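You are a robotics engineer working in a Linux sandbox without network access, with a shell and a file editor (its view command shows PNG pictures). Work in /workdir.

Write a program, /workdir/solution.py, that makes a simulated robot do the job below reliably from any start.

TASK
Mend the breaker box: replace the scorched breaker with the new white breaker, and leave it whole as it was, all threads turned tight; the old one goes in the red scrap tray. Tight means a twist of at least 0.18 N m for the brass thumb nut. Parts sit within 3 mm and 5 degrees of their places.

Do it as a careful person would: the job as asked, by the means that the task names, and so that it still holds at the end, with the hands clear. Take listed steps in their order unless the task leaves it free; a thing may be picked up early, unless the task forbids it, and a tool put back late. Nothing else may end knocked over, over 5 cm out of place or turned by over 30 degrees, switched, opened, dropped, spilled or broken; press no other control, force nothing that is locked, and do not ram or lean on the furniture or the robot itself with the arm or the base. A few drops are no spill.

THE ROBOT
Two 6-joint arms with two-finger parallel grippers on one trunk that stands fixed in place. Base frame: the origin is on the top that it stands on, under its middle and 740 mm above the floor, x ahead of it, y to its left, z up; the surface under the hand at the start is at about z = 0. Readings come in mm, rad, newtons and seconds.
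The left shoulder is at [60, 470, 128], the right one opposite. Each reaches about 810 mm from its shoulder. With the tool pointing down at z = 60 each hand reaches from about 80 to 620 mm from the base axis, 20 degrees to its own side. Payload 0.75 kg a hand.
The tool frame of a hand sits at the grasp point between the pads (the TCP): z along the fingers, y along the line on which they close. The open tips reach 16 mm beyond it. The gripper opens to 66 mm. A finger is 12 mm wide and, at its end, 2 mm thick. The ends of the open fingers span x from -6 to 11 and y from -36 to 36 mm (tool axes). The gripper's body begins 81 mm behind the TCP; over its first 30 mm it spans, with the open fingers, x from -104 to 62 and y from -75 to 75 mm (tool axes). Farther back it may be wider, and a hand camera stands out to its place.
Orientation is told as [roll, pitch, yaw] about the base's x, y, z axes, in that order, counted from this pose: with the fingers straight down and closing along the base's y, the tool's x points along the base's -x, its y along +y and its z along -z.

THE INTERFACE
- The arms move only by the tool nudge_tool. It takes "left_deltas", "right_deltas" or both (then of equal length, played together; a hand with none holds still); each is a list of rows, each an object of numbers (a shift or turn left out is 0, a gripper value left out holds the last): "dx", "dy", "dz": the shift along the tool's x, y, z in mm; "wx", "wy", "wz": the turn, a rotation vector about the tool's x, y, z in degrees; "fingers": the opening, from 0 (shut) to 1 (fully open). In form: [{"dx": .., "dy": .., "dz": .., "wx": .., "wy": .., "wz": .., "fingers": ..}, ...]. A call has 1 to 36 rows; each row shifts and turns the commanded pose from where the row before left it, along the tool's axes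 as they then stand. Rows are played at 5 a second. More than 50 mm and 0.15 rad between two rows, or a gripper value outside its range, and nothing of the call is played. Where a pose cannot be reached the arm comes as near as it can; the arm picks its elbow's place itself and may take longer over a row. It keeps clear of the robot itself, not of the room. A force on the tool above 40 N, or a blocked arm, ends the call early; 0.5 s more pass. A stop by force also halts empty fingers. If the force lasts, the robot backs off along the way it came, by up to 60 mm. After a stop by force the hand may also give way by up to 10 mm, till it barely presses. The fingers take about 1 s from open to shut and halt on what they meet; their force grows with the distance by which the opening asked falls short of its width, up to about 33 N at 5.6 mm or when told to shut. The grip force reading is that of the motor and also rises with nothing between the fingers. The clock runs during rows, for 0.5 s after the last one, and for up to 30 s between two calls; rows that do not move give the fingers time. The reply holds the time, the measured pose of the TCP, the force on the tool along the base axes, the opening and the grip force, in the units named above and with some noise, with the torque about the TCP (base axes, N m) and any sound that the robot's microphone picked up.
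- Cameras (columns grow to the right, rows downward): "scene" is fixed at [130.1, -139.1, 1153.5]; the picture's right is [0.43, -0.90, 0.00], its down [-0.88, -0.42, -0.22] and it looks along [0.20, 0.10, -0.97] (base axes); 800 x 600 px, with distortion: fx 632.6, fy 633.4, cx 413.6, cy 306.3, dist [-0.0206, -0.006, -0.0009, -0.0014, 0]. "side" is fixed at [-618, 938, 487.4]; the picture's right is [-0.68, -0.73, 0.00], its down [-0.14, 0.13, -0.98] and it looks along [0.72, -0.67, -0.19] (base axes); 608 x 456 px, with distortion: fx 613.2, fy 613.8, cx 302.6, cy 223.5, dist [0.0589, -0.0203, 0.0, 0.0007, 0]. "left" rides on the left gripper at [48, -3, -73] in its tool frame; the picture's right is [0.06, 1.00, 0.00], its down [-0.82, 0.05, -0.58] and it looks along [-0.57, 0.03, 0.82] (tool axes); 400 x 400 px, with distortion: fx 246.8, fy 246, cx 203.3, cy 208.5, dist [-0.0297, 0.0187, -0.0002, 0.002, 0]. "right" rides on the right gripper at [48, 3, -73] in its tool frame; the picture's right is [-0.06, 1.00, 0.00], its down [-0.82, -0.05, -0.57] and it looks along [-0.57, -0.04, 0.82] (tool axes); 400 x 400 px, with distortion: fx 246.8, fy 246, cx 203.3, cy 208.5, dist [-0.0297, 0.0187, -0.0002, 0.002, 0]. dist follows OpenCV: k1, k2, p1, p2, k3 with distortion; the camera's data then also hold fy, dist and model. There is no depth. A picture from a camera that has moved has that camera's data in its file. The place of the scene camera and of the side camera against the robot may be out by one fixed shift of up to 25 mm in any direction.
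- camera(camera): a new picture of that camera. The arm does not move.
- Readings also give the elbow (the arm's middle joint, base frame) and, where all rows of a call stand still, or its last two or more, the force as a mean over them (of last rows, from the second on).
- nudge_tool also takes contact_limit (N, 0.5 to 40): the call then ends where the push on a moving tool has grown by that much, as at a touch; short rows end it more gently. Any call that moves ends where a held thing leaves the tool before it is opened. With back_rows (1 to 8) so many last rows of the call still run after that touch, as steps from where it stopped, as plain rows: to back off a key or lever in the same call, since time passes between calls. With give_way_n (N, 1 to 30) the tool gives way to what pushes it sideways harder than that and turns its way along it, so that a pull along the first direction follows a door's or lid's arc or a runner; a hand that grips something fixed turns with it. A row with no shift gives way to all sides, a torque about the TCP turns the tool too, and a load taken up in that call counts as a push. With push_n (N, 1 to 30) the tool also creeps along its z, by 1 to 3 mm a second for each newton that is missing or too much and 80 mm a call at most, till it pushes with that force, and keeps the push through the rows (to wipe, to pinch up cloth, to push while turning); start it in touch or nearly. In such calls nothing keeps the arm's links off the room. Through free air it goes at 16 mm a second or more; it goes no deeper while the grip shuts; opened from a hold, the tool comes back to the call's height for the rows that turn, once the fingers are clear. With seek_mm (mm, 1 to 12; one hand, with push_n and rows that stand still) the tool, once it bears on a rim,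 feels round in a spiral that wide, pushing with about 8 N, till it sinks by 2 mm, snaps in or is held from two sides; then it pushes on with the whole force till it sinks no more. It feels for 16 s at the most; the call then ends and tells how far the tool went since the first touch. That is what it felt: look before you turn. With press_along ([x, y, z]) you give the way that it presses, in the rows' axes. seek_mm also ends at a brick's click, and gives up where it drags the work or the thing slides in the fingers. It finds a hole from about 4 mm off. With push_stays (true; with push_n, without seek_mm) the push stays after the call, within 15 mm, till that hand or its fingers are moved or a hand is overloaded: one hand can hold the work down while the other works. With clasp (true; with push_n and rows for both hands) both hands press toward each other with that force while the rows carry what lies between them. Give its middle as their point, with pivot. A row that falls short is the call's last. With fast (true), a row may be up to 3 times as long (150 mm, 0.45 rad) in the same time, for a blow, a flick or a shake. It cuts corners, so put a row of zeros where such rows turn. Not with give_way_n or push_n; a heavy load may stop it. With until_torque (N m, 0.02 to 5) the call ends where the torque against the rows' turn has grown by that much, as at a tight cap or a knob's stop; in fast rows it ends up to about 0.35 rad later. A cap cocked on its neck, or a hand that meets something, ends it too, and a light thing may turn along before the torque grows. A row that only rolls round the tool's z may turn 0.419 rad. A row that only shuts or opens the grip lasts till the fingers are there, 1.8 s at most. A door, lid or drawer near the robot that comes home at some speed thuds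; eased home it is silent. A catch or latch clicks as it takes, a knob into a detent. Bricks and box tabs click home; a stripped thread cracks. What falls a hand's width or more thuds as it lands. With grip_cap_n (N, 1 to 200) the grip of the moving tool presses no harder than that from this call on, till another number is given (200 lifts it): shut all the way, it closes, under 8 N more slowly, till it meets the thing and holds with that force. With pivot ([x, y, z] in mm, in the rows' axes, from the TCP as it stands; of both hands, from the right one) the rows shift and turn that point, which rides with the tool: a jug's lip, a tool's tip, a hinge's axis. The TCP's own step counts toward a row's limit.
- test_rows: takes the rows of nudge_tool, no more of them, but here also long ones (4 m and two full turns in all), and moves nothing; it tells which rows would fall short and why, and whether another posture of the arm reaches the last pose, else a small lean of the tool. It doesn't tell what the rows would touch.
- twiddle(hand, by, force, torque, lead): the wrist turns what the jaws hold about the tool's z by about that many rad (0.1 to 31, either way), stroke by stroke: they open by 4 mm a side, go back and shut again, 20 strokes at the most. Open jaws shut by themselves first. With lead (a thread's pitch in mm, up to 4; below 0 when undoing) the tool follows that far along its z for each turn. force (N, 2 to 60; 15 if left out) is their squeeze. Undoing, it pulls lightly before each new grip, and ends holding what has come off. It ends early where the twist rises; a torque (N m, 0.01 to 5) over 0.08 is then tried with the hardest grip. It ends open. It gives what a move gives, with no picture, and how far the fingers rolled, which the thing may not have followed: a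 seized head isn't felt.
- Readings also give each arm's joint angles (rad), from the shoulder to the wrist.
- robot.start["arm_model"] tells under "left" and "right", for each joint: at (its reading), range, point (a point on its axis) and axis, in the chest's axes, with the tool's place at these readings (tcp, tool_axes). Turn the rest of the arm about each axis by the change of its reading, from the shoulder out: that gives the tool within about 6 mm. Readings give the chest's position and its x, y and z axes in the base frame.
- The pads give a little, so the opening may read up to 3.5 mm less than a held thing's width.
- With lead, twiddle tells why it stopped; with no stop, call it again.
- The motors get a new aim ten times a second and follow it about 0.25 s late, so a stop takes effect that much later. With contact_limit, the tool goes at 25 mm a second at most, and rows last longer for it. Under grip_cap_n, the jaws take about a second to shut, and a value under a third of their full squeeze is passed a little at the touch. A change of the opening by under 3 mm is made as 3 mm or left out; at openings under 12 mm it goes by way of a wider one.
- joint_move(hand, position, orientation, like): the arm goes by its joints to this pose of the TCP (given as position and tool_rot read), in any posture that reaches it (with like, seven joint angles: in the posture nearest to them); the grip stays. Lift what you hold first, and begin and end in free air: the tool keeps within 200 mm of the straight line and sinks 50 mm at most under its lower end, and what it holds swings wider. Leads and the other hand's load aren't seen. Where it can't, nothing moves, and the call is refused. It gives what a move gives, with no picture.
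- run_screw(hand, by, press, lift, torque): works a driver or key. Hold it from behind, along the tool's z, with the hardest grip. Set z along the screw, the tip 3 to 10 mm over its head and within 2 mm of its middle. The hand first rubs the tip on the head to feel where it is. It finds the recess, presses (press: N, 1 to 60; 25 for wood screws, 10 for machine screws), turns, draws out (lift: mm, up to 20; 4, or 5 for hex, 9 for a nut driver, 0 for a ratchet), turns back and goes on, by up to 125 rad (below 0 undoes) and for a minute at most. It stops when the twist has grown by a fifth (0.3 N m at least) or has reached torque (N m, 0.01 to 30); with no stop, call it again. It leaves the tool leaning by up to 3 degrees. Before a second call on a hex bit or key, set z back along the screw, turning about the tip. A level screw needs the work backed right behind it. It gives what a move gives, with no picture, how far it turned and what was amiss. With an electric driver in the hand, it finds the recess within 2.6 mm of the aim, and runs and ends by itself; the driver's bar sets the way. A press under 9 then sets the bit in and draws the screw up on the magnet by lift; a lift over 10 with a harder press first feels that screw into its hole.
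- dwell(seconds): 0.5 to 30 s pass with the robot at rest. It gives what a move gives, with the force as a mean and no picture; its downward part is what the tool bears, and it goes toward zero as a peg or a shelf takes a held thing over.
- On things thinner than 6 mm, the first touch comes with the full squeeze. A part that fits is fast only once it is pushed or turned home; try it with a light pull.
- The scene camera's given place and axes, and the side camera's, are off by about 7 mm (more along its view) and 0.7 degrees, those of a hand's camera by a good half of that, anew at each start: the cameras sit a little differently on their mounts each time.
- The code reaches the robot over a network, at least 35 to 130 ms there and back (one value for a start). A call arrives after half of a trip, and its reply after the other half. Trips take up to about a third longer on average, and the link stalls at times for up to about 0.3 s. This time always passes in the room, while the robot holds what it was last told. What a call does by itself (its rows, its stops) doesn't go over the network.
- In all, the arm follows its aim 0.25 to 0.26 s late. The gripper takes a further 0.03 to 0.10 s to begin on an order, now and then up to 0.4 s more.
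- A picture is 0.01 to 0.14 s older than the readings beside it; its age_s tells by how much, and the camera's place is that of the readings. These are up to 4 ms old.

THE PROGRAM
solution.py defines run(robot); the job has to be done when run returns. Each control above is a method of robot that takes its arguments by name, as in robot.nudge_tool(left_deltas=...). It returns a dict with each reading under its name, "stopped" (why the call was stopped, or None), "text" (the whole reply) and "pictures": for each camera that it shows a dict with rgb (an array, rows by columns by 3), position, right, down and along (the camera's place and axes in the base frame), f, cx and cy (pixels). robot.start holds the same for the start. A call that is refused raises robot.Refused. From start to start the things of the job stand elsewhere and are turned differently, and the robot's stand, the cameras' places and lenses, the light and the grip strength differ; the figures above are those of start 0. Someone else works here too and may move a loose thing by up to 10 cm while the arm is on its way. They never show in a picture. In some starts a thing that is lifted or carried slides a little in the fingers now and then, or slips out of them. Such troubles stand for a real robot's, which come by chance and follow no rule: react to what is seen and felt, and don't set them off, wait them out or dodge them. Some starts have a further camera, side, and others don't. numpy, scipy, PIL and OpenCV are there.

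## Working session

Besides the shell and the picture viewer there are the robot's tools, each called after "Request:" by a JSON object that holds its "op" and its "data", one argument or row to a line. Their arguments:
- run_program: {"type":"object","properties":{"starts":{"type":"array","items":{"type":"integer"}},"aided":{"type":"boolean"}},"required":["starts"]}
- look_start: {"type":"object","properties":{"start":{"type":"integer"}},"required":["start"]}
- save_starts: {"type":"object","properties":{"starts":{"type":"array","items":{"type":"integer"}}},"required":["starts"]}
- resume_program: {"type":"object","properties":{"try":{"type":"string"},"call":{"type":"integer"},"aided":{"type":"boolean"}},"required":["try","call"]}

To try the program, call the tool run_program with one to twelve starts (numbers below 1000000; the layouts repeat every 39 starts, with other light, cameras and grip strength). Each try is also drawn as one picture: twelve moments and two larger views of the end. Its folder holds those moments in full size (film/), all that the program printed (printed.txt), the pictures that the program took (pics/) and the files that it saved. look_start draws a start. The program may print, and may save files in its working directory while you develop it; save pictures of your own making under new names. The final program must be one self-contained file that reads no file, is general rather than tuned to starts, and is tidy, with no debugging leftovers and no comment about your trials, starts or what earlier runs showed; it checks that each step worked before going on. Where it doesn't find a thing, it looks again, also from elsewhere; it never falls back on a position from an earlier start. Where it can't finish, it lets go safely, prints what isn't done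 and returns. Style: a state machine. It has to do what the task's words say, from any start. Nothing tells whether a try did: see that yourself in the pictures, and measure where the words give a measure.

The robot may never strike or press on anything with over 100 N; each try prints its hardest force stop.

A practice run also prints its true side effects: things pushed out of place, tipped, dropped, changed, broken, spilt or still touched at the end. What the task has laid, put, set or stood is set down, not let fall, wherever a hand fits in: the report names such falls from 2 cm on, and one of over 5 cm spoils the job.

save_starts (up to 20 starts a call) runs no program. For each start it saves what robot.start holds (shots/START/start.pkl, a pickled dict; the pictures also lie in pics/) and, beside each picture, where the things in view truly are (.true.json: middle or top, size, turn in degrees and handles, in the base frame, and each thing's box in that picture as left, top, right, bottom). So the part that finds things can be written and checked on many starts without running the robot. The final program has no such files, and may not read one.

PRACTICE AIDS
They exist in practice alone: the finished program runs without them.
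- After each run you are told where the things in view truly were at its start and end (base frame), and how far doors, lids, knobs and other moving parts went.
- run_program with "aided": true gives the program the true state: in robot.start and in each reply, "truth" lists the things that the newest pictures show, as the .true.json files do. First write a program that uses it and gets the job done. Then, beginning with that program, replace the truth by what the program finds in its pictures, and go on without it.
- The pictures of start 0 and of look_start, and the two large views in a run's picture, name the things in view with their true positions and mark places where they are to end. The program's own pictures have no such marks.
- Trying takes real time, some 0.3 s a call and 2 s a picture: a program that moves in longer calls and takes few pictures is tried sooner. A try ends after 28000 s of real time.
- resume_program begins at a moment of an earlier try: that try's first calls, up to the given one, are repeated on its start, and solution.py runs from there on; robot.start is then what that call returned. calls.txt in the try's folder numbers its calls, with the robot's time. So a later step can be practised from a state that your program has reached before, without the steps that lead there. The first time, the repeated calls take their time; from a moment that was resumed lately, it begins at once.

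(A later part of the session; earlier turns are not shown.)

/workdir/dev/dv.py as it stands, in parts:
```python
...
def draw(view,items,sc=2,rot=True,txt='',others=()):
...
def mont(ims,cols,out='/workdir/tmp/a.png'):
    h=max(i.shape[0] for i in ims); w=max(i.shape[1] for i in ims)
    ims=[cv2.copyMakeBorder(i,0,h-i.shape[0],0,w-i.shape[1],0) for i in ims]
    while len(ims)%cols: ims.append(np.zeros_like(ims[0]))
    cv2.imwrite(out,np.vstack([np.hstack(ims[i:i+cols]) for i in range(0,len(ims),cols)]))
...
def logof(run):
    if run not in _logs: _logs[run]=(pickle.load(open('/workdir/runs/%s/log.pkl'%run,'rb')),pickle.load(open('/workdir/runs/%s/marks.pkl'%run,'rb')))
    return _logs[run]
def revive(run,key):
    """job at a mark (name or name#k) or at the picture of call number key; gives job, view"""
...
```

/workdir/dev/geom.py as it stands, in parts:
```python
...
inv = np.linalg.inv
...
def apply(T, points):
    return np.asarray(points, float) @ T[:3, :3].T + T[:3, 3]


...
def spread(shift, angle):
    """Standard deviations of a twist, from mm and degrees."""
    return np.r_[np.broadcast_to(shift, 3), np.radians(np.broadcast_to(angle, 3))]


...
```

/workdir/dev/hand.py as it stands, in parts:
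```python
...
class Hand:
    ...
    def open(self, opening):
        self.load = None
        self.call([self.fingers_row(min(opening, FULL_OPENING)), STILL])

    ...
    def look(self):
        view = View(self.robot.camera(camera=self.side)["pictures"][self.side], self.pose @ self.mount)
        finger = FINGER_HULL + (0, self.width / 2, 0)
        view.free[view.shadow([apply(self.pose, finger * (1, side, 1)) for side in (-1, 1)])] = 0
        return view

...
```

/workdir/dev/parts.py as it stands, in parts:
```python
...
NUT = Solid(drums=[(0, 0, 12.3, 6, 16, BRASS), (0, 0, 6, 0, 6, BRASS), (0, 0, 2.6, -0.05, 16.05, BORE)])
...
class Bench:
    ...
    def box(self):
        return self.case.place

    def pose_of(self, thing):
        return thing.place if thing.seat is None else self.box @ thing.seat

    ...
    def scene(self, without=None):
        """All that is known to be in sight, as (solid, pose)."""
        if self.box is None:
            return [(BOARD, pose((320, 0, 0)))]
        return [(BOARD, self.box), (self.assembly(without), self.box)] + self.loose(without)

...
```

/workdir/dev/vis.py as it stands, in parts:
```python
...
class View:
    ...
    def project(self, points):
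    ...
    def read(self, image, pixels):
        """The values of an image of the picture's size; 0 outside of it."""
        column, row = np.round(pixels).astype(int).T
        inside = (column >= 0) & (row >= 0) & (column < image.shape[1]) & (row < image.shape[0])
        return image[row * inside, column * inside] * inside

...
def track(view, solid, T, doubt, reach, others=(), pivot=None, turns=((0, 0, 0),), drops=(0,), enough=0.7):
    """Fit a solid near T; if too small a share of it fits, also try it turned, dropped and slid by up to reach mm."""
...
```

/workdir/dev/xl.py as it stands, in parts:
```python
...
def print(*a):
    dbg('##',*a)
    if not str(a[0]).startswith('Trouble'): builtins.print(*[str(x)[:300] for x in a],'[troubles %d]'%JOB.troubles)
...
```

```bash
cd /workdir; cat dev/vis.py; cat dev/xl.py
```

```text
# --------------------------------------------------------------------------
# Seeing: colours tell where a thing may be, its edges tell how it lies.
# --------------------------------------------------------------------------
TEAL, TABLE = (75, 110, 113), (186, 169, 145)          # the board and the table top


class Solid:
    """A rigid thing of blocks (x0, x1, y0, y1, z0, z1, colour) and upright drums (x, y, r, z0, z1, colour).

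    If only some of its edges are sharp in a picture, sharp(x, y, z) tells their points.  Its creases may not show at all.
    """

    def __init__(self, blocks=(), drums=(), sharp=None, creases=True):
        self.drums = list(drums)
        self.low = np.array([block[0:6:2] for block in blocks], float).reshape(-1, 3)
        self.high = np.array([block[1:6:2] for block in blocks], float).reshape(-1, 3)
        self.colours = np.array([piece[-1] for piece in (*blocks, *drums)], float)
        self.hulls, points, tangents = [], [], []
        for low, high in zip(self.low, self.high):
            self.hulls.append(lattice(*zip(low, high)))
            for axis, length in enumerate(high - low):
                count = int(length / min(3.0, 1.0 + length / 12)) if length > 2.5 else 0
                for corner in ((0, 0), (0, 1), (1, 0), (1, 1)):
                    edge = np.tile(np.where(np.insert(corner, axis, 0), high, low), (count, 1))
                    edge[:, axis] += length * (np.arange(count) + 0.5) / max(count, 1)
                    points.append(edge)
                    tangents.append(np.tile(np.eye(3)[axis], (count, 1)))
        for x, y, radius, z0, z1, _ in drums:
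            angle = np.linspace(0, 2 * math.pi, 48 if radius > 5.5 else 12, endpoint=False)
            for z in (z0, z1):
                points.append(np.c_[x + radius * np.cos(angle), y + radius * np.sin(angle), np.full(len(angle), z)])
                tangents.append(np.c_[-np.sin(angle), np.cos(angle), np.zeros(len(angle))])
            self.hulls.append(np.vstack(points[-2:]))
        self.points, self.tangents = np.vstack(points), np.vstack(tangents)
        if sharp is not None:
            kept = [sharp(*point) for point in self.points]
            self.points, self.tangents = self.points[kept], self.tangents[kept]
        self.creases = np.full(len(self.points), creases)

    def cast(self, eye, rays):
        """For each ray: its parameter at the first hit (inf for none), and the colour and the normal there."""
        rays = np.where(np.abs(rays) < 1e-9, 1e-9, rays)
        one, other = (self.low - eye) / rays[:, None], (self.high - eye) / rays[:, None]
        enter, leave = np.minimum(one, other), np.maximum(one, other).min(2)
        normals, enter = [-np.eye(3)[enter.argmax(2)] * np.sign(rays)[:, None]], enter.max(2)
        hits = [np.where((enter < leave) & (enter > 0), enter, np.inf)]
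        for x, y, radius, z0, z1, _ in self.drums:
            offset = eye[:2] - (x, y)
            a, b = (rays[:, :2] ** 2).sum(1), rays[:, :2] @ offset
            square = b * b - a * (offset @ offset - radius ** 2)
            root = np.sqrt(np.maximum(square, 0))
            one, other = (z0 - eye[2]) / rays[:, 2], (z1 - eye[2]) / rays[:, 2]
            cap, wall = np.minimum(one, other), (-b - root) / a
            enter, leave = np.maximum(cap, wall), np.minimum(np.maximum(one, other), (-b + root) / a)
            hits.append(np.where((square > 0) & (enter < leave) & (enter > 0), enter, np.inf)[:, None])
            outward = np.c_[unit(offset + wall[:, None] * rays[:, :2]), np.zeros(len(rays))]
            normals.append(np.where((cap > wall)[:, None], -np.sign(rays) * (0, 0, 1), outward)[:, None])
        hits = np.hstack(hits)
        row, first = np.arange(len(rays)), hits.argmin(1)
        return hits[row, first], self.colours[first], np.hstack(normals)[row, first]


class Group:
    """Several (solid, pose) that act as one solid."""

    def __init__(self, placed):
        self.placed = list(placed)

    def points(self):
        return np.vstack([apply(T, solid.points) for solid, T in self.placed])

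    def tangents(self):
        return np.vstack([solid.tangents @ T[:3, :3].T for solid, T in self.placed])

    def creases(self):
        return np.concatenate([solid.creases for solid, _ in self.placed])

    def hulls(self):
        return [apply(T, hull) for solid, T in self.placed for hull in solid.hulls]

    def colours(self):
        return [colour for solid, _ in self.placed for colour in solid.colours]

    def cast(self, eye, rays):
        near, colour, normal = np.full(len(rays), np.inf), np.zeros((len(rays), 3)), np.zeros((len(rays), 3))
        for solid, T in self.placed:
            hit, paint, facing = solid.cast(apply(inv(T), eye), rays @ T[:3, :3])
            nearer = hit < near
            near[nearer], colour[nearer], normal[nearer] = hit[nearer], paint[nearer], facing[nearer] @ T[:3, :3].T
        return near, colour, normal


def chroma(rgb):
    rgb = np.asarray(rgb, np.float32) + 8
    return np.log(rgb[..., 0::2] / rgb[..., 1:2])


def tinted(tints, colour, slack=0.0):
    """Which of these chromas pass for a colour; strong colours vary more."""
    wanted = chroma(colour)
    return np.linalg.norm(tints - wanted, axis=-1) < 0.075 + 0.3 * np.linalg.norm(wanted, axis=-1) + slack


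class View:
    """One picture with the pose of its camera; free marks the pixels that the hand does not hide."""

    def __init__(self, picture, camera=None):
        self.smooth = cv2.GaussianBlur(picture["rgb"].astype(np.float32), (0, 0), 0.6)
        self.focal = np.array([picture["f"], picture.get("fy", picture["f"])])
        self.centre = np.array([picture["cx"], picture["cy"]])
        self.dist = np.array(picture.get("dist", np.zeros(5)), float)
        axes = Rotation.from_matrix(np.array([picture[k] for k in ("right", "down", "along")]).T).as_matrix()
        self.camera = pose(picture["position"], axes) if camera is None else camera
        self.free = np.zeros(self.smooth.shape[:2], np.uint8)
        self.free[4:-4, 4:-4] = 1

    @property
    def eye(self):
        return self.camera[:3, 3]

    def project(self, points):
        local = apply(inv(self.camera), points)
        x, y = np.clip(local[:, :2] / np.maximum(local[:, 2:], 1.0), -2, 2).T
        k1, k2, p1, p2 = self.dist[:4]
        square = x * x + y * y
        gain = 1 + k1 * square + k2 * square ** 2
        bent = np.c_[x * gain + 2 * p1 * x * y + p2 * (square + 2 * x * x),
                     y * gain + 2 * p2 * x * y + p1 * (square + 2 * y * y)]
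        return np.where(local[:, 2:] > 5, bent * self.focal + self.centre, -1000.0)

    def rays(self, pixels):
        matrix = np.array([[self.focal[0], 0, self.centre[0]], [0, self.focal[1], self.centre[1]], [0, 0, 1]])
        plane = cv2.undistortPoints(np.asarray(pixels, float).reshape(-1, 1, 2), matrix, self.dist).reshape(-1, 2)
        return np.c_[plane, np.ones(len(plane))] @ self.camera[:3, :3].T

    def pixels_per_mm(self, point):
        return self.focal[0] / np.linalg.norm(point - self.eye)

    def read(self, image, pixels):
        """The values of an image of the picture's size; 0 outside of it."""
        column, row = np.round(pixels).astype(int).T
        inside = (column >= 0) & (row >= 0) & (column < image.shape[1]) & (row < image.shape[0])
        return image[row * inside, column * inside] * inside

    def shadow(self, hulls, margin=0):
        """The pixels that these convex hulls cover, and a margin round them."""
        covered = np.zeros_like(self.free)
        for hull in hulls:
            pixels = self.project(hull)
            pixels = pixels[pixels[:, 0] > -1000]
            if len(pixels) > 2:
                cv2.fillConvexPoly(covered, cv2.convexHull(np.round(pixels).astype(np.int32)), 1)
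        return cv2.dilate(covered, np.ones((2 * margin + 1,) * 2, np.uint8)) > 0

    def balanced(self):
        """Chroma and brightness without the camera's cast and exposure, going by the board and the table."""
        tints, light = chroma(cv2.GaussianBlur(self.smooth, (0, 0), 0.8)), self.smooth.mean(2)
        usable = (self.free > 0) & (light > 40)
        counts = np.histogram2d(*tints[usable].T, bins=np.linspace(-0.81, 0.81, 82))[0]
        counts = np.sqrt(cv2.GaussianBlur(counts, (0, 0), 1.5))
        casts = lattice(range(-10, 11), range(-10, 11)).astype(int)
        score = sum(weight * counts[tuple((casts + np.round(chroma(colour) / 0.02).astype(int) + 40).T)]
                    for colour, weight in ((TEAL, 1.0), (TABLE, 0.7), ((200, 200, 200), 0.4)))
        tints = tints - 0.02 * casts[(score * (1 - (casts ** 2).sum(1) / 500)).argmax()]
        gains = np.concatenate([light[usable & tinted(tints, colour)] / np.mean(colour) for colour in (TEAL, TABLE)])
        return tints, light / (np.percentile(gains, 65) if len(gains) else 1.0)

    def shows(self, colour, slack=0.0):
        tints, light = self.balanced
        return tinted(tints, colour, slack) & (light > np.mean(colour) * (0.62 if np.ptp(colour) < 20 else 0.3))

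    def paint(self, colours):
        """How these colours of a model look in the view."""
        return colours

    def colours_at(self, pixels):
        pixels = pixels.astype(np.float32)
        return cv2.remap(self.smooth, pixels[..., 0], pixels[..., 1], cv2.INTER_LINEAR,
                         borderMode=cv2.BORDER_REPLICATE)

    def normals(self, points, tangents):
        pixels = self.project(points)
        along = unit(self.project(points + 0.1 * tangents) - pixels)
        return pixels, along[:, ::-1] * (1, -1)

    def steps(self, pixels, normals, reach):
        """Across the edges: offsets along the normals, and the step in colour, in chroma and the brightness there."""
        offsets = np.arange(-reach - 2, reach + 2.01, 0.5)
        line = pixels[:, None] + offsets[:, None] * normals[:, None]
        along = (normals[:, ::-1] * (1, -1))[:, None]
        profile = sum(self.colours_at(line + k * along) for k in (-1.2, 0, 1.2)) / 3
        tints = chroma(profile)
        return offsets[3:-3], profile[:, 4:-2] - profile[:, 2:-4], tints[:, 6:] - tints[:, :-6], profile[:, 3:-3].mean(2)


class KeyedView(View):
    """A view in two tones: one colour where that shows, and the table's elsewhere."""

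    def __init__(self, view, colour):
        self.__dict__.update(view.__dict__, colour=colour)
        self.smooth = cv2.GaussianBlur(np.where(view.shows(colour)[..., None], colour, TABLE).astype(np.float32), (0, 0), 1)

    def paint(self, colours):
        return np.where(tinted(chroma(colours), self.colour, 0.15)[..., None], self.colour, TABLE)


class Outline:
    """Those edge points of a solid that a view should show, with the colour step expected across each."""

    def __init__(self, view, solid, T, others=(), most=2500):
        scene = Group([(solid, T), *others])
        points, tangents = apply(T, solid.points), solid.tangents @ T[:3, :3].T
        index = np.flatnonzero(view.read(view.free, view.project(points)))
        index = index[::len(index) // most + 1]
        rays = points[index] - view.eye
        index = index[scene.cast(view.eye, rays)[0] > 1 - 0.25 / np.linalg.norm(rays, axis=1)]
        rays = points[index] - view.eye
        distance = np.linalg.norm(rays, axis=1)
        across = np.cross(tangents[index], unit(rays))
        clear = np.linalg.norm(across, axis=1) > 0.3
        across = unit(across) * 1.3 * distance[:, None] / view.focal[0]
        near, colour, normal = map(np.array, zip(*(scene.cast(view.eye, rays + k * across) for k in (-1, 1))))
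        colour[np.isinf(near)], normal[np.isinf(near)] = TABLE, (0, 0, 1)
        colour = view.paint(colour)
        step = colour[1] - colour[0]
        lit = np.diff(colour * (0.6 + 0.4 * np.maximum(normal[..., 2:], 0)), axis=0)[0]
        gap = np.ptp(np.minimum(near, 9), axis=0) * distance
        creased = ((normal[0] * normal[1]).sum(1) < 0.7) | (gap > 12)
        keep = clear & ((np.linalg.norm(step, axis=1) > 45) | (creased & solid.creases[index]))
        index = index[keep]
        self.points, self.tangents = solid.points[index], solid.tangents[index]
        pixels, normals = view.normals(points[index], tangents[index])
        side = np.sign(((view.project(points[index] + across[keep]) - pixels) * normals).sum(1))
        self.sure = ((np.linalg.norm(lit, axis=1) > 60) & ((step * lit).sum(1) >= 0))[keep]
        self.step = unit(lit[keep]) * (side * self.sure)[:, None]
        self.tint = np.diff(chroma(colour), axis=0)[0][keep] * side[:, None]

    def place(self, view, T):
        return view.normals(apply(T, self.points), self.tangents @ T[:3, :3].T)

    def edges(self, view, T, reach):
        """Up to three picture edges near each point: pixels, normals, their offsets and their worth."""
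        pixels, normals = self.place(view, T)
        offsets, steps, tints, brightness = view.steps(pixels, normals, reach)
        size = np.linalg.norm(steps, axis=2)
        agrees = (steps * self.step[:, None]).sum(2) / np.maximum(size, 1e-6)
        gain = np.where(self.sure[:, None], np.clip(0.6 + agrees, 0, 1), 0.8) / (brightness + 40)
        before, here, after = size[:, :-2], size[:, 1:-1], size[:, 2:]
        worth = np.clip((here * gain[:, 1:-1] - 0.02) / 0.08, 0, 1) * ((here >= before) & (here > after))
        contrast = (self.tint ** 2).sum(1, keepdims=True)
        tinged = (tints[:, 1:-1] * self.tint[:, None]).sum(2) / np.maximum(contrast, 0.01)
        worth *= np.where(contrast > 0.3, np.clip(5 * tinged - 0.5, 0, 1), 1.0)
        best = np.argsort(-worth * (1 + here / 1000) * (1 - 0.3 * np.abs(offsets[1:-1]) / reach), axis=1)[:, :3]
        place = offsets[1:-1] + 0.25 * (before - after) / np.minimum(before - 2 * here + after, -1e-6)
        return pixels, normals, np.take_along_axis(place, best, 1), np.take_along_axis(worth, best, 1)


Fit = collections.namedtuple("Fit", "pose share count")   # count edge points were found, this share of those expected
PROBES = np.diag(spread(0.01, 0.005))


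def merit(found):
    return found.share * found.count / (found.count + 25)


def fit(view, solid, T, doubt, others=(), pivot=None, reaches=(8, 5, 3, 2)):
    """Refine the pose T of a solid, which is right within doubt: a twist about the pivot, or about itself."""
    pivot = T if pivot is None else pivot
    carried, twist = inv(pivot) @ T, np.zeros(6)
    for reach in reaches:
        outline = Outline(view, solid, T, others)
        if len(outline.points) < 10:
            return Fit(T, 0.0, 0)
        pixels, normals, offsets, worth = outline.edges(view, T, reach)

        def moved(v):
            return ((view.project(apply(pivot @ from_twist(v) @ carried, outline.points)) - pixels) * normals).sum(1)

        slope = np.stack([(moved(twist + probe) - moved(twist)) / probe.sum() for probe in PROBES], 1)
        for width in np.geomspace(0.6 * reach, max(0.2 * reach, 0.6), 5):
            misses = offsets - moved(twist)[:, None]
            weights = worth / (1 + (misses / width) ** 2) ** 2
            row, choice = np.arange(len(misses)), weights.argmax(1)
            miss, weight = misses[row, choice], weights[row, choice] / (1.5 * width) ** 2
            normal = slope.T @ (slope * weight[:, None]) + np.diag(doubt ** -2.0)
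            twist = twist + np.linalg.solve(normal, slope.T @ (weight * miss) - twist / doubt ** 2)
        T = pivot @ from_twist(twist) @ carried
    found = (np.abs(miss) < 0.9) & (worth[row, choice] > 0.1)
    return Fit(T, found.mean(), int(found.sum()))


def search(view, solid, guesses, reach, others, slack):
    """Slide guessed poses, turned wrong by up to slack degrees, over the picture by up to reach mm.

    Gives (score, pose, middle of its outline, shift in pixels) for each, the best first.
    """
    points = apply(guesses[0], solid.points)
    scale = view.pixels_per_mm(points.mean(0))
    coarse = np.clip(scale * np.linalg.norm(points.std(0)) * math.radians(slack) / 1.6, 1.0, 5.0)
    small = cv2.resize(cv2.GaussianBlur(view.smooth, (0, 0), coarse), None, fx=1 / coarse, fy=1 / coarse)
    free = cv2.resize(view.free.astype(np.float32), small.shape[1::-1], interpolation=cv2.INTER_AREA) > 0.99
    gain = (free / (small.mean(2) + 40))[..., None].astype(np.float32)
    span = int(min(reach * scale, 130) / coarse) + 1
    slopes = [np.pad(cv2.Sobel(small, cv2.CV_32F, *order) * gain / 8, ((span + 1,) * 2, (span + 1,) * 2, (0, 0)))
              for order in ((1, 0), (0, 1))]
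    results = []
    for T in guesses:
        outline = Outline(view, solid, T, others, most=600)
        if len(outline.points) < 10:
            continue
        pixels, normals = outline.place(view, T)
        score = np.zeros((2 * span + 1,) * 2, np.float32)
        for pixel, normal, sure, wanted in zip(pixels, normals.astype(np.float32), outline.sure, outline.step):
            column, row = np.round((pixel + 0.5) / coarse + 0.5).astype(int)
            window = np.s_[row:row + 2 * span + 1, column:column + 2 * span + 1]
            step = normal[0] * slopes[0][window] + normal[1] * slopes[1][window]
            score += np.clip(step @ wanted.astype(np.float32), -0.02, 0.05) if sure else 0.5 * np.minimum(np.abs(step).max(2), 0.05)
        shift = (np.array(np.unravel_index(score.argmax(), score.shape))[::-1] - span) * coarse
        results.append((score.max() / (len(pixels) + 20), T, apply(T, outline.points).mean(0), shift))
    return sorted(results, key=lambda result: -result[0])


def align(view, solid, guesses, doubt, reach, others=(), pivot=None, slack=3.0, keep=2):
    """The best fit that begins from any of the guesses, each slid to where it matches the picture."""
    best = Fit(guesses[0], 0.0, 0)
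    for _, T, middle, shift in search(view, solid, guesses, reach, others, slack)[:keep]:
        about = T if pivot is None else pivot
        local, twist = apply(inv(about), [middle]), np.zeros(6)
        wanted = view.project([middle])[0] + shift
        for _ in range(3):
            at = np.array([view.project(apply(about @ from_twist(twist + v), local))[0] for v in (np.zeros(6), *PROBES)])
            slope = ((at[1:] - at[0]) / PROBES.sum(1)[:, None]).T * doubt
            twist = twist + doubt * np.linalg.lstsq(slope, wanted - at[0], rcond=None)[0]
        T = about @ from_twist(twist) @ inv(about) @ T
        found = fit(view, solid, T, doubt, others, pivot, (12, 8, 5, 3, 2))
        best = max(best, fit(view, solid, found.pose, doubt, others, pivot, (4, 2)), key=merit)
    return best


def track(view, solid, T, doubt, reach, others=(), pivot=None, turns=((0, 0, 0),), drops=(0,), enough=0.7):
    """Fit a solid near T; if too small a share of it fits, also try it turned, dropped and slid by up to reach mm."""
    near = fit(view, solid, T, doubt, others, pivot)
    if near.share > enough:
        return near
    about = T if pivot is None else pivot
    guesses = [raised(about @ turned(*each) @ inv(about) @ T, -drop) for each in turns for drop in drops]
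    far = align(view, solid, guesses, doubt, reach, others, pivot, keep=1 + len(drops))
    return far if merit(far) > merit(near) + 0.06 else near


def track_lean(view, solid, T, doubt, reach, others, pivot, leans=(), drops=(0,)):
    """Fit a slim thing of one colour; its edges look much alike at other leans about the pivot's y, so these must fit far better."""
    keyed, fits = KeyedView(view, solid.colours[0]), []
    for lean in (0, *leans):
        guesses = [raised(pivot @ turned(y=lean) @ inv(pivot) @ T, -drop) for drop in drops]
        rough = align(keyed, solid, guesses, doubt, reach, others, pivot).pose
        fits.append(fit(view, solid, rough, doubt, others, rough @ inv(T) @ pivot, (3, 2)))
    best = max(fits, key=lambda found: found.share * (found.count > 30))
    return best if best.share > fits[0].share + 0.14 else fits[0]
# dev: experiment layer (logging, checkpoints)
import pickle,builtins,base64,time,traceback
_dbg=open('dbg.txt','w')
def dbg(*a,**k): builtins.print(*a,file=_dbg,flush=True)
def print(*a):
    dbg('##',*a)
    if not str(a[0]).startswith('Trouble'): builtins.print(*[str(x)[:300] for x in a],'[troubles %d]'%JOB.troubles)
np.set_printoptions(precision=1,suppress=True,linewidth=200)
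def tw(T): v=to_twist(T); return np.r_[v[:3],np.degrees(v[3:])]
def extra(rep): return {k:v for k,v in rep.items() if v is not None and not k.startswith(('left_','right_','chest','right joints','left joints','text','pictures','truth','hardest','stops so','time_s'))}
class Rec:
    def __init__(s, robot): s._r=robot; s.start=robot.start; s.Refused=robot.Refused; s.log=[dict(name='start',kw={},rep=robot.start)]; s.base=0
    def __getattr__(s, n):
        f=getattr(s._r,n)
        def g(**kw):
            rep=f(**kw); s.log.append(dict(name=n,kw=kw,rep=rep))
            e=extra(rep) if n!='camera' else None
            if e: dbg('   !',s.n,str(e)[:200])
            return rep
        return g
    @property
    def n(s): return s.base+len(s.log)-1
JOB=None
def things(j): return [*j.bench.parts,j.bench.tray,j.bench.case]
def sname(solid):
    if JOB is None: return '?'
    return next((t.name for t in things(JOB) if t.solid is solid),'box')
TRUE={'cover':'grey breaker cover','busbar':'orange busbar','scorched breaker':'scorched breaker','new breaker':'new white breaker','left thumb nut':'brass thumb nut','right thumb nut':'brass thumb nut','scrap tray':'red scrap tray','main switch':'grey main switch','lighting breaker':'cream lighting breaker'}
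def truth(name):
    for l in JOB.robot.log[::-1][:12]:
        t=[x for x in l['rep'].get('truth',[]) if x['name']==TRUE.get(name)]
        if t: return [(x['centre'],x['yaw'],x['tilt']) for x in t]
ATTR=('place','seat','last_seen','astray','done','loosened','misses')
def snapshot(j):
    th={t.name:{k:getattr(t,k) for k in ATTR if hasattr(t,k)} for t in things(j)}
    hs={s:{**{k:v for k,v in H.__dict__.items() if k not in('robot','arm','reply')},'load':H.load and H.load.name,'grip':H.grip and tuple(H.grip)} for s,H in j.hands.items()}
    d={k:v for k,v in j.__dict__.items() if k not in('robot','hands','bench','hand','part')}
    return pickle.dumps((th,hs,d,j.hand.side,j.part and j.part.name))
def restore(j,blob):
    th,hs,d,side,part=pickle.loads(blob); by={t.name:t for t in things(j)}
    for n,a in th.items(): by[n].__dict__.update(a)
    for s,H in j.hands.items():
        H.__dict__.update(hs[s]); H.load=by.get(H.load); H.grip=H.grip and Grip(*H.grip); H.reply=j.robot.start
    j.__dict__.update(d); j.hand=j.hands[side]; j.part=by.get(part)
_track=track
def track(view,solid,T,doubt,reach,others=(),pivot=None,*a,**k):
    t0=time.process_time(); f=_track(view,solid,T,doubt,reach,others,pivot,*a,**k); P=T if pivot is None else pivot
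    if f.count or sname(solid)!='box': dbg('   %d %s %.2f %d'%(JOB.robot.n,sname(solid),f.share,f.count),tw(inv(P)@f.pose@inv(T)@P),'%.1fs'%(time.process_time()-t0))
    return f
_detect=Bench.detect
def _d(self,view,thing,*a):
    t0=time.process_time(); f=_detect(self,view,thing,*a)
    dbg('   %d detect %s %.2f %d'%(JOB.robot.n,thing.name,f.share,f.count),None if f.pose is None else (apply(f.pose,thing.middle),round(yaw_of(f.pose)),round(tilt_of(f.pose))),truth(thing.name) or '','%.1fs'%(time.process_time()-t0)); return f
Bench.detect=_d
_hl=Hand.look
def _l(self):
    v=_hl(self); self.robot.log[-1]['snap']=snapshot(JOB); return v
Hand.look=_l
_settle=Hand.settle
def _s(self,goal,*a,**k):
    n=self.robot.n; _settle(self,goal,*a,**k)
    if self.robot.n-n>5: dbg('   settle',self.robot.n-n,self.miss(goal,a[3] if len(a)>3 else (0,0,0))*[1,1,1,57.3,57.3,57.3])
Hand.settle=_s
_pd=Hand.push
def _p(self,force,*a,**k):
    z=self.pose[:3,3]; _pd(self,force,*a,**k); dbg('   push',force,k or '','d',self.pose[:3,3]-z,'F',self.force,'at',self.load and tw(inv(JOB.bench.box@self.load.home)@self.pose@self.grasp))
Hand.push=_p
_sink=Job.sink
def _k(self):
    n=self.robot.n; o=lambda:tw(inv(self.bench.box@self.hand.load.home)@self.hand.pose@self.hand.grasp); a=o(); ok=_sink(self); dbg('   sink',ok,self.robot.n-n,a,o(),self.hand.force); return ok
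Job.sink=_k
_pg=Job.plan_grip
def _g(self,part):
    t0=time.process_time(); h,g,o=_pg(self,part); dbg('   grip',h.side,'lean',g.lean,g.fitting,'open',o,'tilt %.0f yaw %.0f'%(hand_tilt(self.bench.pose_of(part)@g.pose),hand_yaw(self.bench.pose_of(part)@g.pose)),'%.1fs'%(time.process_time()-t0)); return h,g,o
Job.plan_grip=_g
_ps=Job.plan_spot
def _q(self,part):
    t0=time.process_time(); T=_ps(self,part); dbg('   spot',T[:3,3],'tilt %.0f hand %.0f'%(tilt_of(T),hand_tilt(T@inv(self.hand.grasp))),'%.1fs'%(time.process_time()-t0)); return T
Job.plan_spot=_q
_st=Job.stroke
def _t(self,nut,*a,**k):
    _st(self,nut,*a,**k); dbg('   stroke',a,'wrist %.0f h %.1f tq %.2f w %.1f'%(self.hand.wrist,nut.height,self.hand.twist,self.hand.width))
Job.stroke=_t
_tu=Job.turn_until
def _u(self,*a):
    n=len(self.robot.log); h=self.part.height; ok=_tu(self,*a); dbg('   turn h %.1f'%h,ok,' '.join('%d'%round(100*l['rep'][self.hand.side+'_wrist_torque'][2]) for l in self.robot.log[n:])); return ok
Job.turn_until=_u
_tl=track_lean
def track_lean(view,solid,T,*a):
    t0=time.process_time(); f=_tl(view,solid,T,*a); dbg('   %d busbar %.2f %d'%(JOB.robot.n,f.share,f.count),tw(inv(T)@f.pose),'tilt %.0f'%tilt_of(f.pose),'%.1fs'%(time.process_time()-t0)); return f
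def run(robot):
    global JOB
    robot=Rec(robot); state='choose'
    if RESUME:
        state,robot.base,blob,model=pickle.loads(base64.b64decode(RESUME)); state=THEN or state; robot.start={**model,**robot.start}
    job=JOB=Job(robot); model={k:v for k,v in robot.start.items() if k not in('pictures','truth','text')}
    if RESUME: restore(job,blob)
    marks=[]; state=getattr(job,state)
    try:
        while state:
            nm=state.__name__
            if nm!='choose':
                marks.append((nm+':'+(job.part.name.split()[0] if job.part else ''),robot.n,snapshot(job),model)); dbg('==',marks[-1][0],robot.n,'t',job.hand.reply['time_s'],'shift',job.hand.shift,np.degrees(turn_vector(job.hand.tilt)))
            if nm==STOP: break
            state=job.step(state)
            if nm not in('choose','take') and job.part and truth(job.part.name): dbg('   true',truth(job.part.name))
    except Exception as e:
        print('EXC',[(f.name,f.lineno) for f in traceback.extract_tb(e.__traceback__)][-5:],repr(e))
    finally:
        dbg('cpu',time.process_time()); marks.append(('end',robot.n,snapshot(job),model)); pickle.dump(marks,open('marks.pkl','wb')); pickle.dump(robot.log,open('log.pkl','wb'))
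STOP=None
```

```bash
cd /workdir; cat dev/tr.sh dev/sh.sh dev/sub.py dev/dv.py dev/lg.py; echo ----; cat tmp/n1.py; echo ----; cat tmp/o.py; ls runs | tail -30; df -h . | tail -1
```

```text
#!/bin/bash
# troubles of a run
for d in /workdir/runs/$1_*; do echo "$(basename $d): $(awk '/^==/{s=$2" "$3} /^## /{sub(/^## (Trouble: )?/,""); printf "[%s] %s ", s, $0}' $d/dbg.txt | sed 's/the //g' | cut -c1-${2:-600})"; done
#!/bin/bash
# show dbg between call numbers:  sh.sh run from to
awk -v a=$2 -v b=$3 '/^==/{n=$3} n>=a && n<=b' /workdir/runs/$1/dbg.txt | sed -E 's/ shift .*//; s/ [0-9.]+s$//; s/ +/ /g; s/\[ /[/g' | cut -c1-${4:-170}
def sub(p,pairs):
    p='/workdir/dev/'+p; s=open(p).read()
    for a,b in pairs:
        assert s.count(a)==1,(p,a[:60],s.count(a)); s=s.replace(a,b)
    open(p,'w').write(s)
def redef(p,name,new,indent='    '):
    """replace the whole def of that name"""
    import re
    p='/workdir/dev/'+p; s=open(p).read()
    m=re.search(r'^%sdef %s\(.*?(?=^(?:%s(?:def |@|# ----)|\S))'%(indent,name,indent),s,re.S|re.M) if indent else re.search(r'^def %s\(.*?(?=^\S|\Z)(?<=\n)'%name,s[:],re.S|re.M)
    assert m,name
    old=m.group(0); tail=old[len(old.rstrip('\n')):]
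    s=s[:m.start()]+(new.strip('\n')+tail if new else '')+s[m.end():]; open(p,'w').write(s)
# dev helpers
import sys,pickle,os,glob,time
for _f in ('head','geom','vis','hand','parts','job'): exec(open(f'/workdir/dev/{_f}.py').read())
np.set_printoptions(precision=1,suppress=True,linewidth=200)
def tw(T): v=to_twist(T); return np.r_[v[:3],np.degrees(v[3:])]
def rd(rep,side): return pose(rep[side+'_position'],Rotation.from_euler('xyz',rep[side+'_tool_rot']).as_matrix()@TOOL_DOWN)
def shots(path):
    log=pickle.load(open(path,'rb')); last=log[0]['rep']; out=[]
    for i,l in enumerate(log[1:],1):
        if l['name']=='camera':
            side=l['kw']['camera']
            out.append(dict(i=i,side=side,tag=l.get('tag'),pic=l['rep']['pictures'][side],rep=last,truth=l['rep'].get('truth')))
        elif 'left_position' in l['rep']: last=l['rep']
    return out
def handview(s,mount,T=None):
    T=rd(s['rep'],s['side']) if T is None else T; v=View(s['pic'],T@mount); w=s['rep'][s['side']+'_grip_width']
    v.free[v.shadow([apply(T,(FINGER_HULL+(0,w/2,0))*(1,k,1)) for k in(-1,1)])]=0; return v
def draw(view,items,sc=2,rot=True,txt='',others=()):
    im=(255*(view.smooth[...,::-1]/255.)**.7).astype(np.uint8); im=cv2.resize(im,None,fx=sc,fy=sc,interpolation=cv2.INTER_CUBIC)
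    for k,(solid,T) in enumerate(items):
        if T is None: continue
        o=Outline(view,solid,T,[x for j,x in enumerate(items) if j!=k and x[1] is not None]+list(others))
        if len(o.points)==0: continue
        px,n,off,w=o.edges(view,T,2); ok=((np.abs(off)<.9)&(w>.1)).any(1)
        for u,g in zip(px,ok): cv2.circle(im,tuple(int(round(((v+.5)*sc-.5)*16)) for v in u),16 if sc>1.3 else 10,(0,255,0) if g else (255,0,255),-1,cv2.LINE_AA,4)
    if rot and im.shape[0]==im.shape[1]: im=cv2.rotate(im,cv2.ROTATE_180)
    cv2.putText(im,txt,(4,16),0,.5,(0,255,255),1); return im
def mont(ims,cols,out='/workdir/tmp/a.png'):
    h=max(i.shape[0] for i in ims); w=max(i.shape[1] for i in ims)
    ims=[cv2.copyMakeBorder(i,0,h-i.shape[0],0,w-i.shape[1],0) for i in ims]
    while len(ims)%cols: ims.append(np.zeros_like(ims[0]))
    cv2.imwrite(out,np.vstack([np.hstack(ims[i:i+cols]) for i in range(0,len(ims),cols)]))
ATTR=('place','seat','last_seen','astray','done','loosened','misses')
def things(j): return [*j.bench.parts,j.bench.tray,j.bench.case]
class _R: pass
_logs={}
def logof(run):
    if run not in _logs: _logs[run]=(pickle.load(open('/workdir/runs/%s/log.pkl'%run,'rb')),pickle.load(open('/workdir/runs/%s/marks.pkl'%run,'rb')))
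    return _logs[run]
def revive(run,key):
    """job at a mark (name or name#k) or at the picture of call number key; gives job, view"""
    log,marks=logof(run); r=_R(); r.start={**marks[0][3],**log[0]['rep']}; j=Job(r); base=marks[0][1]
    if isinstance(key,str): nm,_,k=key.partition('#'); blob=[m for m in marks if m[0]==nm][int(k or 0)][2]
    else: blob=log[key-base]['snap']
    th,hs,d,side,part=pickle.loads(blob); by={t.name:t for t in things(j)}
    for n,a in th.items(): by[n].__dict__.update(a)
    for s,H in j.hands.items(): H.__dict__.update(hs[s]); H.load=by.get(H.load); H.grip=H.grip and Grip(*H.grip)
    j.__dict__.update(d); j.hand=j.hands[side]; j.part=by.get(part)
    if isinstance(key,str): return j,None
    r.camera=lambda camera: log[key-base]['rep']; return j,j.hand.look()
def overlay(run,key,sc=1.5,fix=True):
    j,v=revive(run,key)
    if fix:
        try: v=j.look(wide=True)
        except Trouble: pass
    return draw(v,j.bench.scene()[1:]+j.hand.carried,sc,txt='%s %d'%(run,key))
def raw(run,key,sc=1.5):
    log,marks=logof(run); p=list(log[key-marks[0][1]]['rep']['pictures'].values())[0]
    return draw(View(p),[],sc,txt='%s %d'%(run,key))
import pickle,sys,numpy as np
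np.set_printoptions(precision=1,suppress=True,linewidth=220)
log=pickle.load(open('/workdir/runs/%s/log.pkl'%sys.argv[1],'rb'))
for i in range(int(sys.argv[2]),min(int(sys.argv[3]),len(log))):
    l=log[i]; r=l['rep']
    if l['name']=='camera': print(i,'cam',l['kw']['camera']); continue
    if l['name']!='nudge_tool': print(i,l['name'],l['kw']); continue
    s='left' if 'left_deltas' in l['kw'] else 'right'; d=l['kw'][s+'_deltas']
    print(i,s[0],len(d),np.array([sum(x.get(k,0) for x in d) for k in('dx','dy','dz','wx','wy','wz')]),[round(x['fingers']*66) for x in d if 'fingers' in x] or '',{k:v for k,v in l['kw'].items() if 'deltas' not in k} or '','->',r[s+'_position'],np.degrees(r[s+'_tool_rot']),'F',r[s+'_contact_force'],'tz',r[s+'_wrist_torque'][2],'w',r[s+'_grip_width'],r['time_s'],r['stopped'] or '',
      {k:v for k,v in r.items() if not k.startswith(("left joints","right joints","left_","right_",'chest','text','pictures','truth','stop','time','hardest'))} or '')
----
import os; os.environ['OMP_NUM_THREADS']='1'; os.environ['OPENBLAS_NUM_THREADS']='1'
exec(open('/workdir/dev/dv.py').read())
import multiprocessing as mp,re
def one(run):
    log,marks=logof(run); out=[]
    for a,b in zip(marks,marks[1:]):
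        if not a[0].startswith(('unscrew','screw_down','tighten')): continue
        o=[]
        for i in [i for i in range(a[1],b[1]+1) if 'snap' in log[i]][(0 if a[0][0]=='t' else 1):]:
            j,v=revive(run,i); nut=j.part
            if nut.seat is None: continue
            t=[x for x in log[i]['rep']['truth'] if 'nut' in x['name']]; t=min(t,key=lambda x:np.linalg.norm(x['centre']-j.bench.pose_of(nut)[:3,3]))
            try:
                v=j.look(needed=True); f=track(v,NUT,j.bench.box@nut.seat,spread((0.5,0.5,3),0.3),5,j.bench.scene(nut),enough=0.6)
                o.append('%.1f/%d(%d)'%((inv(j.bench.box@nut.home)@f.pose)[2,3],t['centre'][2]-81,f.share*10))
            except Trouble: o.append('T')
        out.append(a[0][0]+a[0].split(':')[1][0]+' '+' '.join(o))
    _logs.clear(); return run[9:]+'  '+' | '.join(out)
print('\n'.join(mp.Pool(2).map(one,sys.argv[1:],1)))
----
import sys; sys.path.insert(0,'/workdir/dev')
from dv import *
run=sys.argv[1]; sc=float(os.environ.get('SC',1.3)); cols=int(os.environ.get('COLS',3))
mont([(raw if os.environ.get('RAW') else overlay)(run,int(k),sc) for k in sys.argv[2:]],cols)
019_start1
019_start3
019_start4
019_start5
019_start7
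020_start1
021_start10
021_start11
021_start12
021_start13
021_start14
021_start15
021_start16
021_start33
021_start35
021_start38
021_start8
021_start9
022_start11
022_start12
022_start17
022_start18
022_start19
022_start2
022_start20
022_start21
022_start22
022_start23
022_start38
022_start9
/dev/vda        252G  7.3G   74G   9% /
```

```bash
cd /workdir; diff dev/old/parts_022.py dev/parts.py; cat tmp/h.py; cat tmp/c3.py
```

```text
27c27
< NUT = Solid(drums=[(0, 0, 12.5, 3.4, 15.9, BRASS), (0, 0, 7.4, 0, 3.4, BRASS), (0, 0, 2.9, -0.05, 15.95, BORE)])
---
> NUT = Solid(drums=[(0, 0, 12.3, 6, 16, BRASS), (0, 0, 6, 0, 6, BRASS), (0, 0, 2.6, -0.05, 16.05, BORE)])
135c135
<     return Part(side + " thumb nut", NUT, (BRASS, WHITE), ((0, 0), (0, 90), (0, 180)), grips,
---
>     return Part(side + " thumb nut", NUT, (BRASS, WHITE), ((0, 0), (0, 44), (0, 90), (0, 180)), grips,
# replay held episodes with the present follow_load:  h.py parts(comma) [verbose] ; VAR=file to patch
import os; os.environ['OMP_NUM_THREADS']='1'; os.environ['OPENBLAS_NUM_THREADS']='1'
exec(open('/workdir/dev/dv.py').read())
cv2.setNumThreads(1)
if os.environ.get('VAR'): exec(open(os.environ['VAR']).read())
import multiprocessing as mp
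def job_at(ep,k):
    r=_R(); r.start=ep['start']; j=Job(r); th,hs,d,side,part=pickle.loads(k['snap']); by={t.name:t for t in things(j)}
    for n,a in th.items(): by[n].__dict__.update(a)
    for s,H in j.hands.items(): H.__dict__.update(hs[s]); H.load=by.get(H.load); H.grip=H.grip and Grip(*H.grip)
    j.hand=j.hands[side]; j.part=by.get(part); r.camera=lambda camera:{'pictures':{side:k['pic']}}
    return j
def play(ep,show=None):
    out=[]; keep=None; misses=0; t0=time.process_time()
    for k in ep['looks']:
        j=job_at(ep,k); H=j.hand
        if not H.holds(): break
        if keep is None: H.grip=Grip(*ep['grip']); H.grasp=ep['grasp0']; H.upright=H.grasp[:3,2]; H.jolted=True; H.share=0
        else: H.__dict__.update(keep)
        if k['misses']>max(misses,1): H.jolted=True
        misses=k['misses']
        v=H.look()
        if not os.environ.get('OLD'): j.follow_load(v)
        else: H.grasp=k['grasp']
        keep={a:getattr(H,a) for a in('grasp','upright','jolted','share','grip')}
        if show is not None: show.append(draw(v,H.carried,1.2,txt='%s %d'%(ep['run'],k['i']),others=j.bench.scene()))
        e=None if k['true'] is None else np.r_[apply(H.grasp,H.load.middle)-k['true'],tilt_of(k['pose']@H.grasp)-k['tilt']]
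        out.append((k['i'],k['state'],misses,e,tw(pose(-PADS)@H.grasp@H.grip.pose@pose(PADS)),getattr(j,'note','')))
    return ep['run'],ep['part'],out,time.process_time()-t0
def episodes(names):
    return [e for f in sorted(glob.glob('/workdir/tmp/eps_*.pkl')) for e in pickle.load(open(f,'rb')) if any(n in e['part'] for n in names) and any(k['true'] is not None for k in e['looks'])]
if __name__=='__main__':
    eps=episodes(sys.argv[1].split(',')); res=mp.Pool(2).map(play,eps,1); pickle.dump(res,open('/workdir/tmp/res.pkl','wb'))
    for name in sorted({r[1].split()[-1] for r in res}):
        E=np.array([o[3] for r in res if r[1].endswith(name) for o in r[2] if o[3] is not None]); 
        print(name,len(E),'mean',E.mean(0),'sd',E.std(0),'>2:',(np.abs(E[:,:3])>2).sum(0),'>3.5:',(np.abs(E)>3.5).sum(0),'cpu/look %.2f'%(sum(r[3] for r in res if r[1].endswith(name))/sum(len(r[2]) for r in res if r[1].endswith(name))))
    if len(sys.argv)>2:
        for run,part,out,_ in res:
            bad=[o for o in out if o[3] is not None and (np.abs(o[3])>(2.5,2.5,3,4)).any()]
            if bad: print(run[:3],run[9:],part.split()[0],' '.join('%d%s(%.0f %.0f %.0f|%.0f)'%(o[0],'*'*(o[2]>1),*o[3]) for o in bad[:7]))
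# dataset of held episodes
exec(open('/workdir/dev/dv.py').read())
TRUE={'cover':'grey breaker cover','busbar':'orange busbar','scorched breaker':'scorched breaker','new breaker':'new white breaker','left thumb nut':'brass thumb nut','right thumb nut':'brass thumb nut'}
for run in sys.argv[1:]:
    log,marks=logof(run); eps=[]
    lifts=[m for m in marks if m[0].startswith('lift')]
    for m in lifts:
        th,hs,d,side,part=pickle.loads(m[2]); h=hs[side]
        nxt=[k for k in marks if k[1]>m[1] and k[0].startswith(('take','search','screw','unscrew','end','fasten'))][0][1]
        ep=dict(run=run,start={k:v for k,v in {**marks[0][3],**log[0]['rep']}.items() if k not in('pictures','truth')},part=part,side=side,grasp0=h['grasp'],grip=h['grip'],looks=[]); ins=False
        for i in range(m[1],min(nxt+1,len(log))):
            l=log[i]
            if 'snap' not in l: continue
            hh=pickle.loads(l['snap'])[1][side]
            if hh['load']!=part or l['kw']['camera']!=side: continue
            st=[k for k in marks if k[1]<i][-1][0]
            ep['looks'].append(dict(i=i,state=st.split(':')[0]))
        if not ep['looks']: continue
        for k in ep['looks']:
            i=k['i']; j,v=revive(run,i); H=j.hand; H.upright=H.grasp[:3,2] if H.upright is None else H.upright; k['pic']=log[i]['rep']['pictures'][side]; k['snap']=log[i]['snap']; k['misses']=H.load.misses; k['pose0']=H.pose.copy(); c0=H.shift.copy()
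            try: j.look(wide=True)
            except Trouble: pass
            k['pose']=H.pose.copy(); k['grasp']=H.grasp.copy(); k['true']=None
            tr=log[i]['rep'].get('truth',[]); c=[x for x in tr if x['name']=='wooden breaker case']; t=[x for x in tr if x['name']==TRUE[part]]
            if c and t and k['state'] in('insert','press_home') and (H.shift!=c0).any():
                t=min(t,key=lambda x:np.linalg.norm(np.array(x['centre'])-H.pose[:3,3])); c=c[0]
                k['true']=apply(inv(H.pose)@j.bench.box@inv(flat(*c['centre'][:2],0,c['yaw']+90)),t['centre']); k['tilt']=t['tilt']; k['yaw']=t['yaw']-c['yaw']
        eps.append(ep)
    pickle.dump(eps,open('/workdir/tmp/eps_%s.pkl'%run,'wb')); _logs.clear(); print(run,len(eps),flush=True)
```

```bash
cd /workdir; cat > tmp/n2.py <<'E'
exec(open('/workdir/dev/dv.py').read())
ims=[]
for run in ('022_start2','022_start11','022_start19'):
    log,marks=logof(run)
    m=[m for m in marks if m[0].startswith('unscrew')][0]
    idx=[i for i in range(m[1],m[1]+40) if 'snap' in log[i]]
    t=[m for m in marks if m[0].startswith('screw_down')][0]
    idx2=[i for i in range(t[1],t[1]+60) if 'snap' in log[i]]
    for i in (idx[1],idx2[3]):
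        j,v=revive(run,i); nut=j.part; v=j.look(needed=True)
        tr=[x for x in log[i]['rep']['truth'] if 'nut' in x['name']]; tr=min(tr,key=lambda x:np.linalg.norm(x['centre']-j.bench.pose_of(nut)[:3,3]))
        f=track(v,NUT,j.bench.box@nut.seat,spread((0.5,0.5,3),0.3),5,j.bench.scene(nut),enough=0.6)
        im=draw(v,[(NUT,f.pose)],5,rot=False,others=j.bench.scene(nut))
        c=(v.project(apply(f.pose,[(0,0,10)]))[0]*5).astype(int)
        im=cv2.getRectSubPix(im,(520,520),tuple(map(float,c))); im=cv2.rotate(im,cv2.ROTATE_180)
        cv2.putText(im,'%s %d h %.1f true %s sh %.2f'%(run,i,(inv(j.bench.box@nut.home)@f.pose)[2,3],tr['centre'][2],f.share),(4,16),0,.5,(0,255,255),1)
        ims.append(im); print(tr)
mont(ims,3)
E
python3 tmp/n2.py
```

```text
{'name': 'brass thumb nut', 'centre': [318.0, 36.0, 81.0], 'size': [26.0, 25.0, 16.0], 'yaw': -90.0, 'tilt': 0, 'foot_top_z': [73.0, 89.0]}
{'name': 'brass thumb nut', 'centre': [317.0, -127.0, 85.0], 'size': [26.0, 25.0, 16.0], 'yaw': 84.0, 'tilt': 0, 'foot_top_z': [77.0, 93.0]}
{'name': 'brass thumb nut', 'centre': [318.0, 36.0, 81.0], 'size': [26.0, 25.0, 16.0], 'yaw': -90.0, 'tilt': 0, 'foot_top_z': [73.0, 89.0]}
{'name': 'brass thumb nut', 'centre': [318.0, -126.0, 85.0], 'size': [26.0, 25.0, 16.0], 'yaw': 104.0, 'tilt': 0, 'foot_top_z': [77.0, 93.0]}
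{'name': 'brass thumb nut', 'centre': [318.0, 36.0, 81.0], 'size': [26.0, 25.0, 16.0], 'yaw': -90.0, 'tilt': 0, 'foot_top_z': [73.0, 89.0]}
{'name': 'brass thumb nut', 'centre': [318.0, -126.0, 86.0], 'size': [26.0, 25.0, 16.0], 'yaw': 73.0, 'tilt': 0, 'foot_top_z': [78.0, 94.0]}
```

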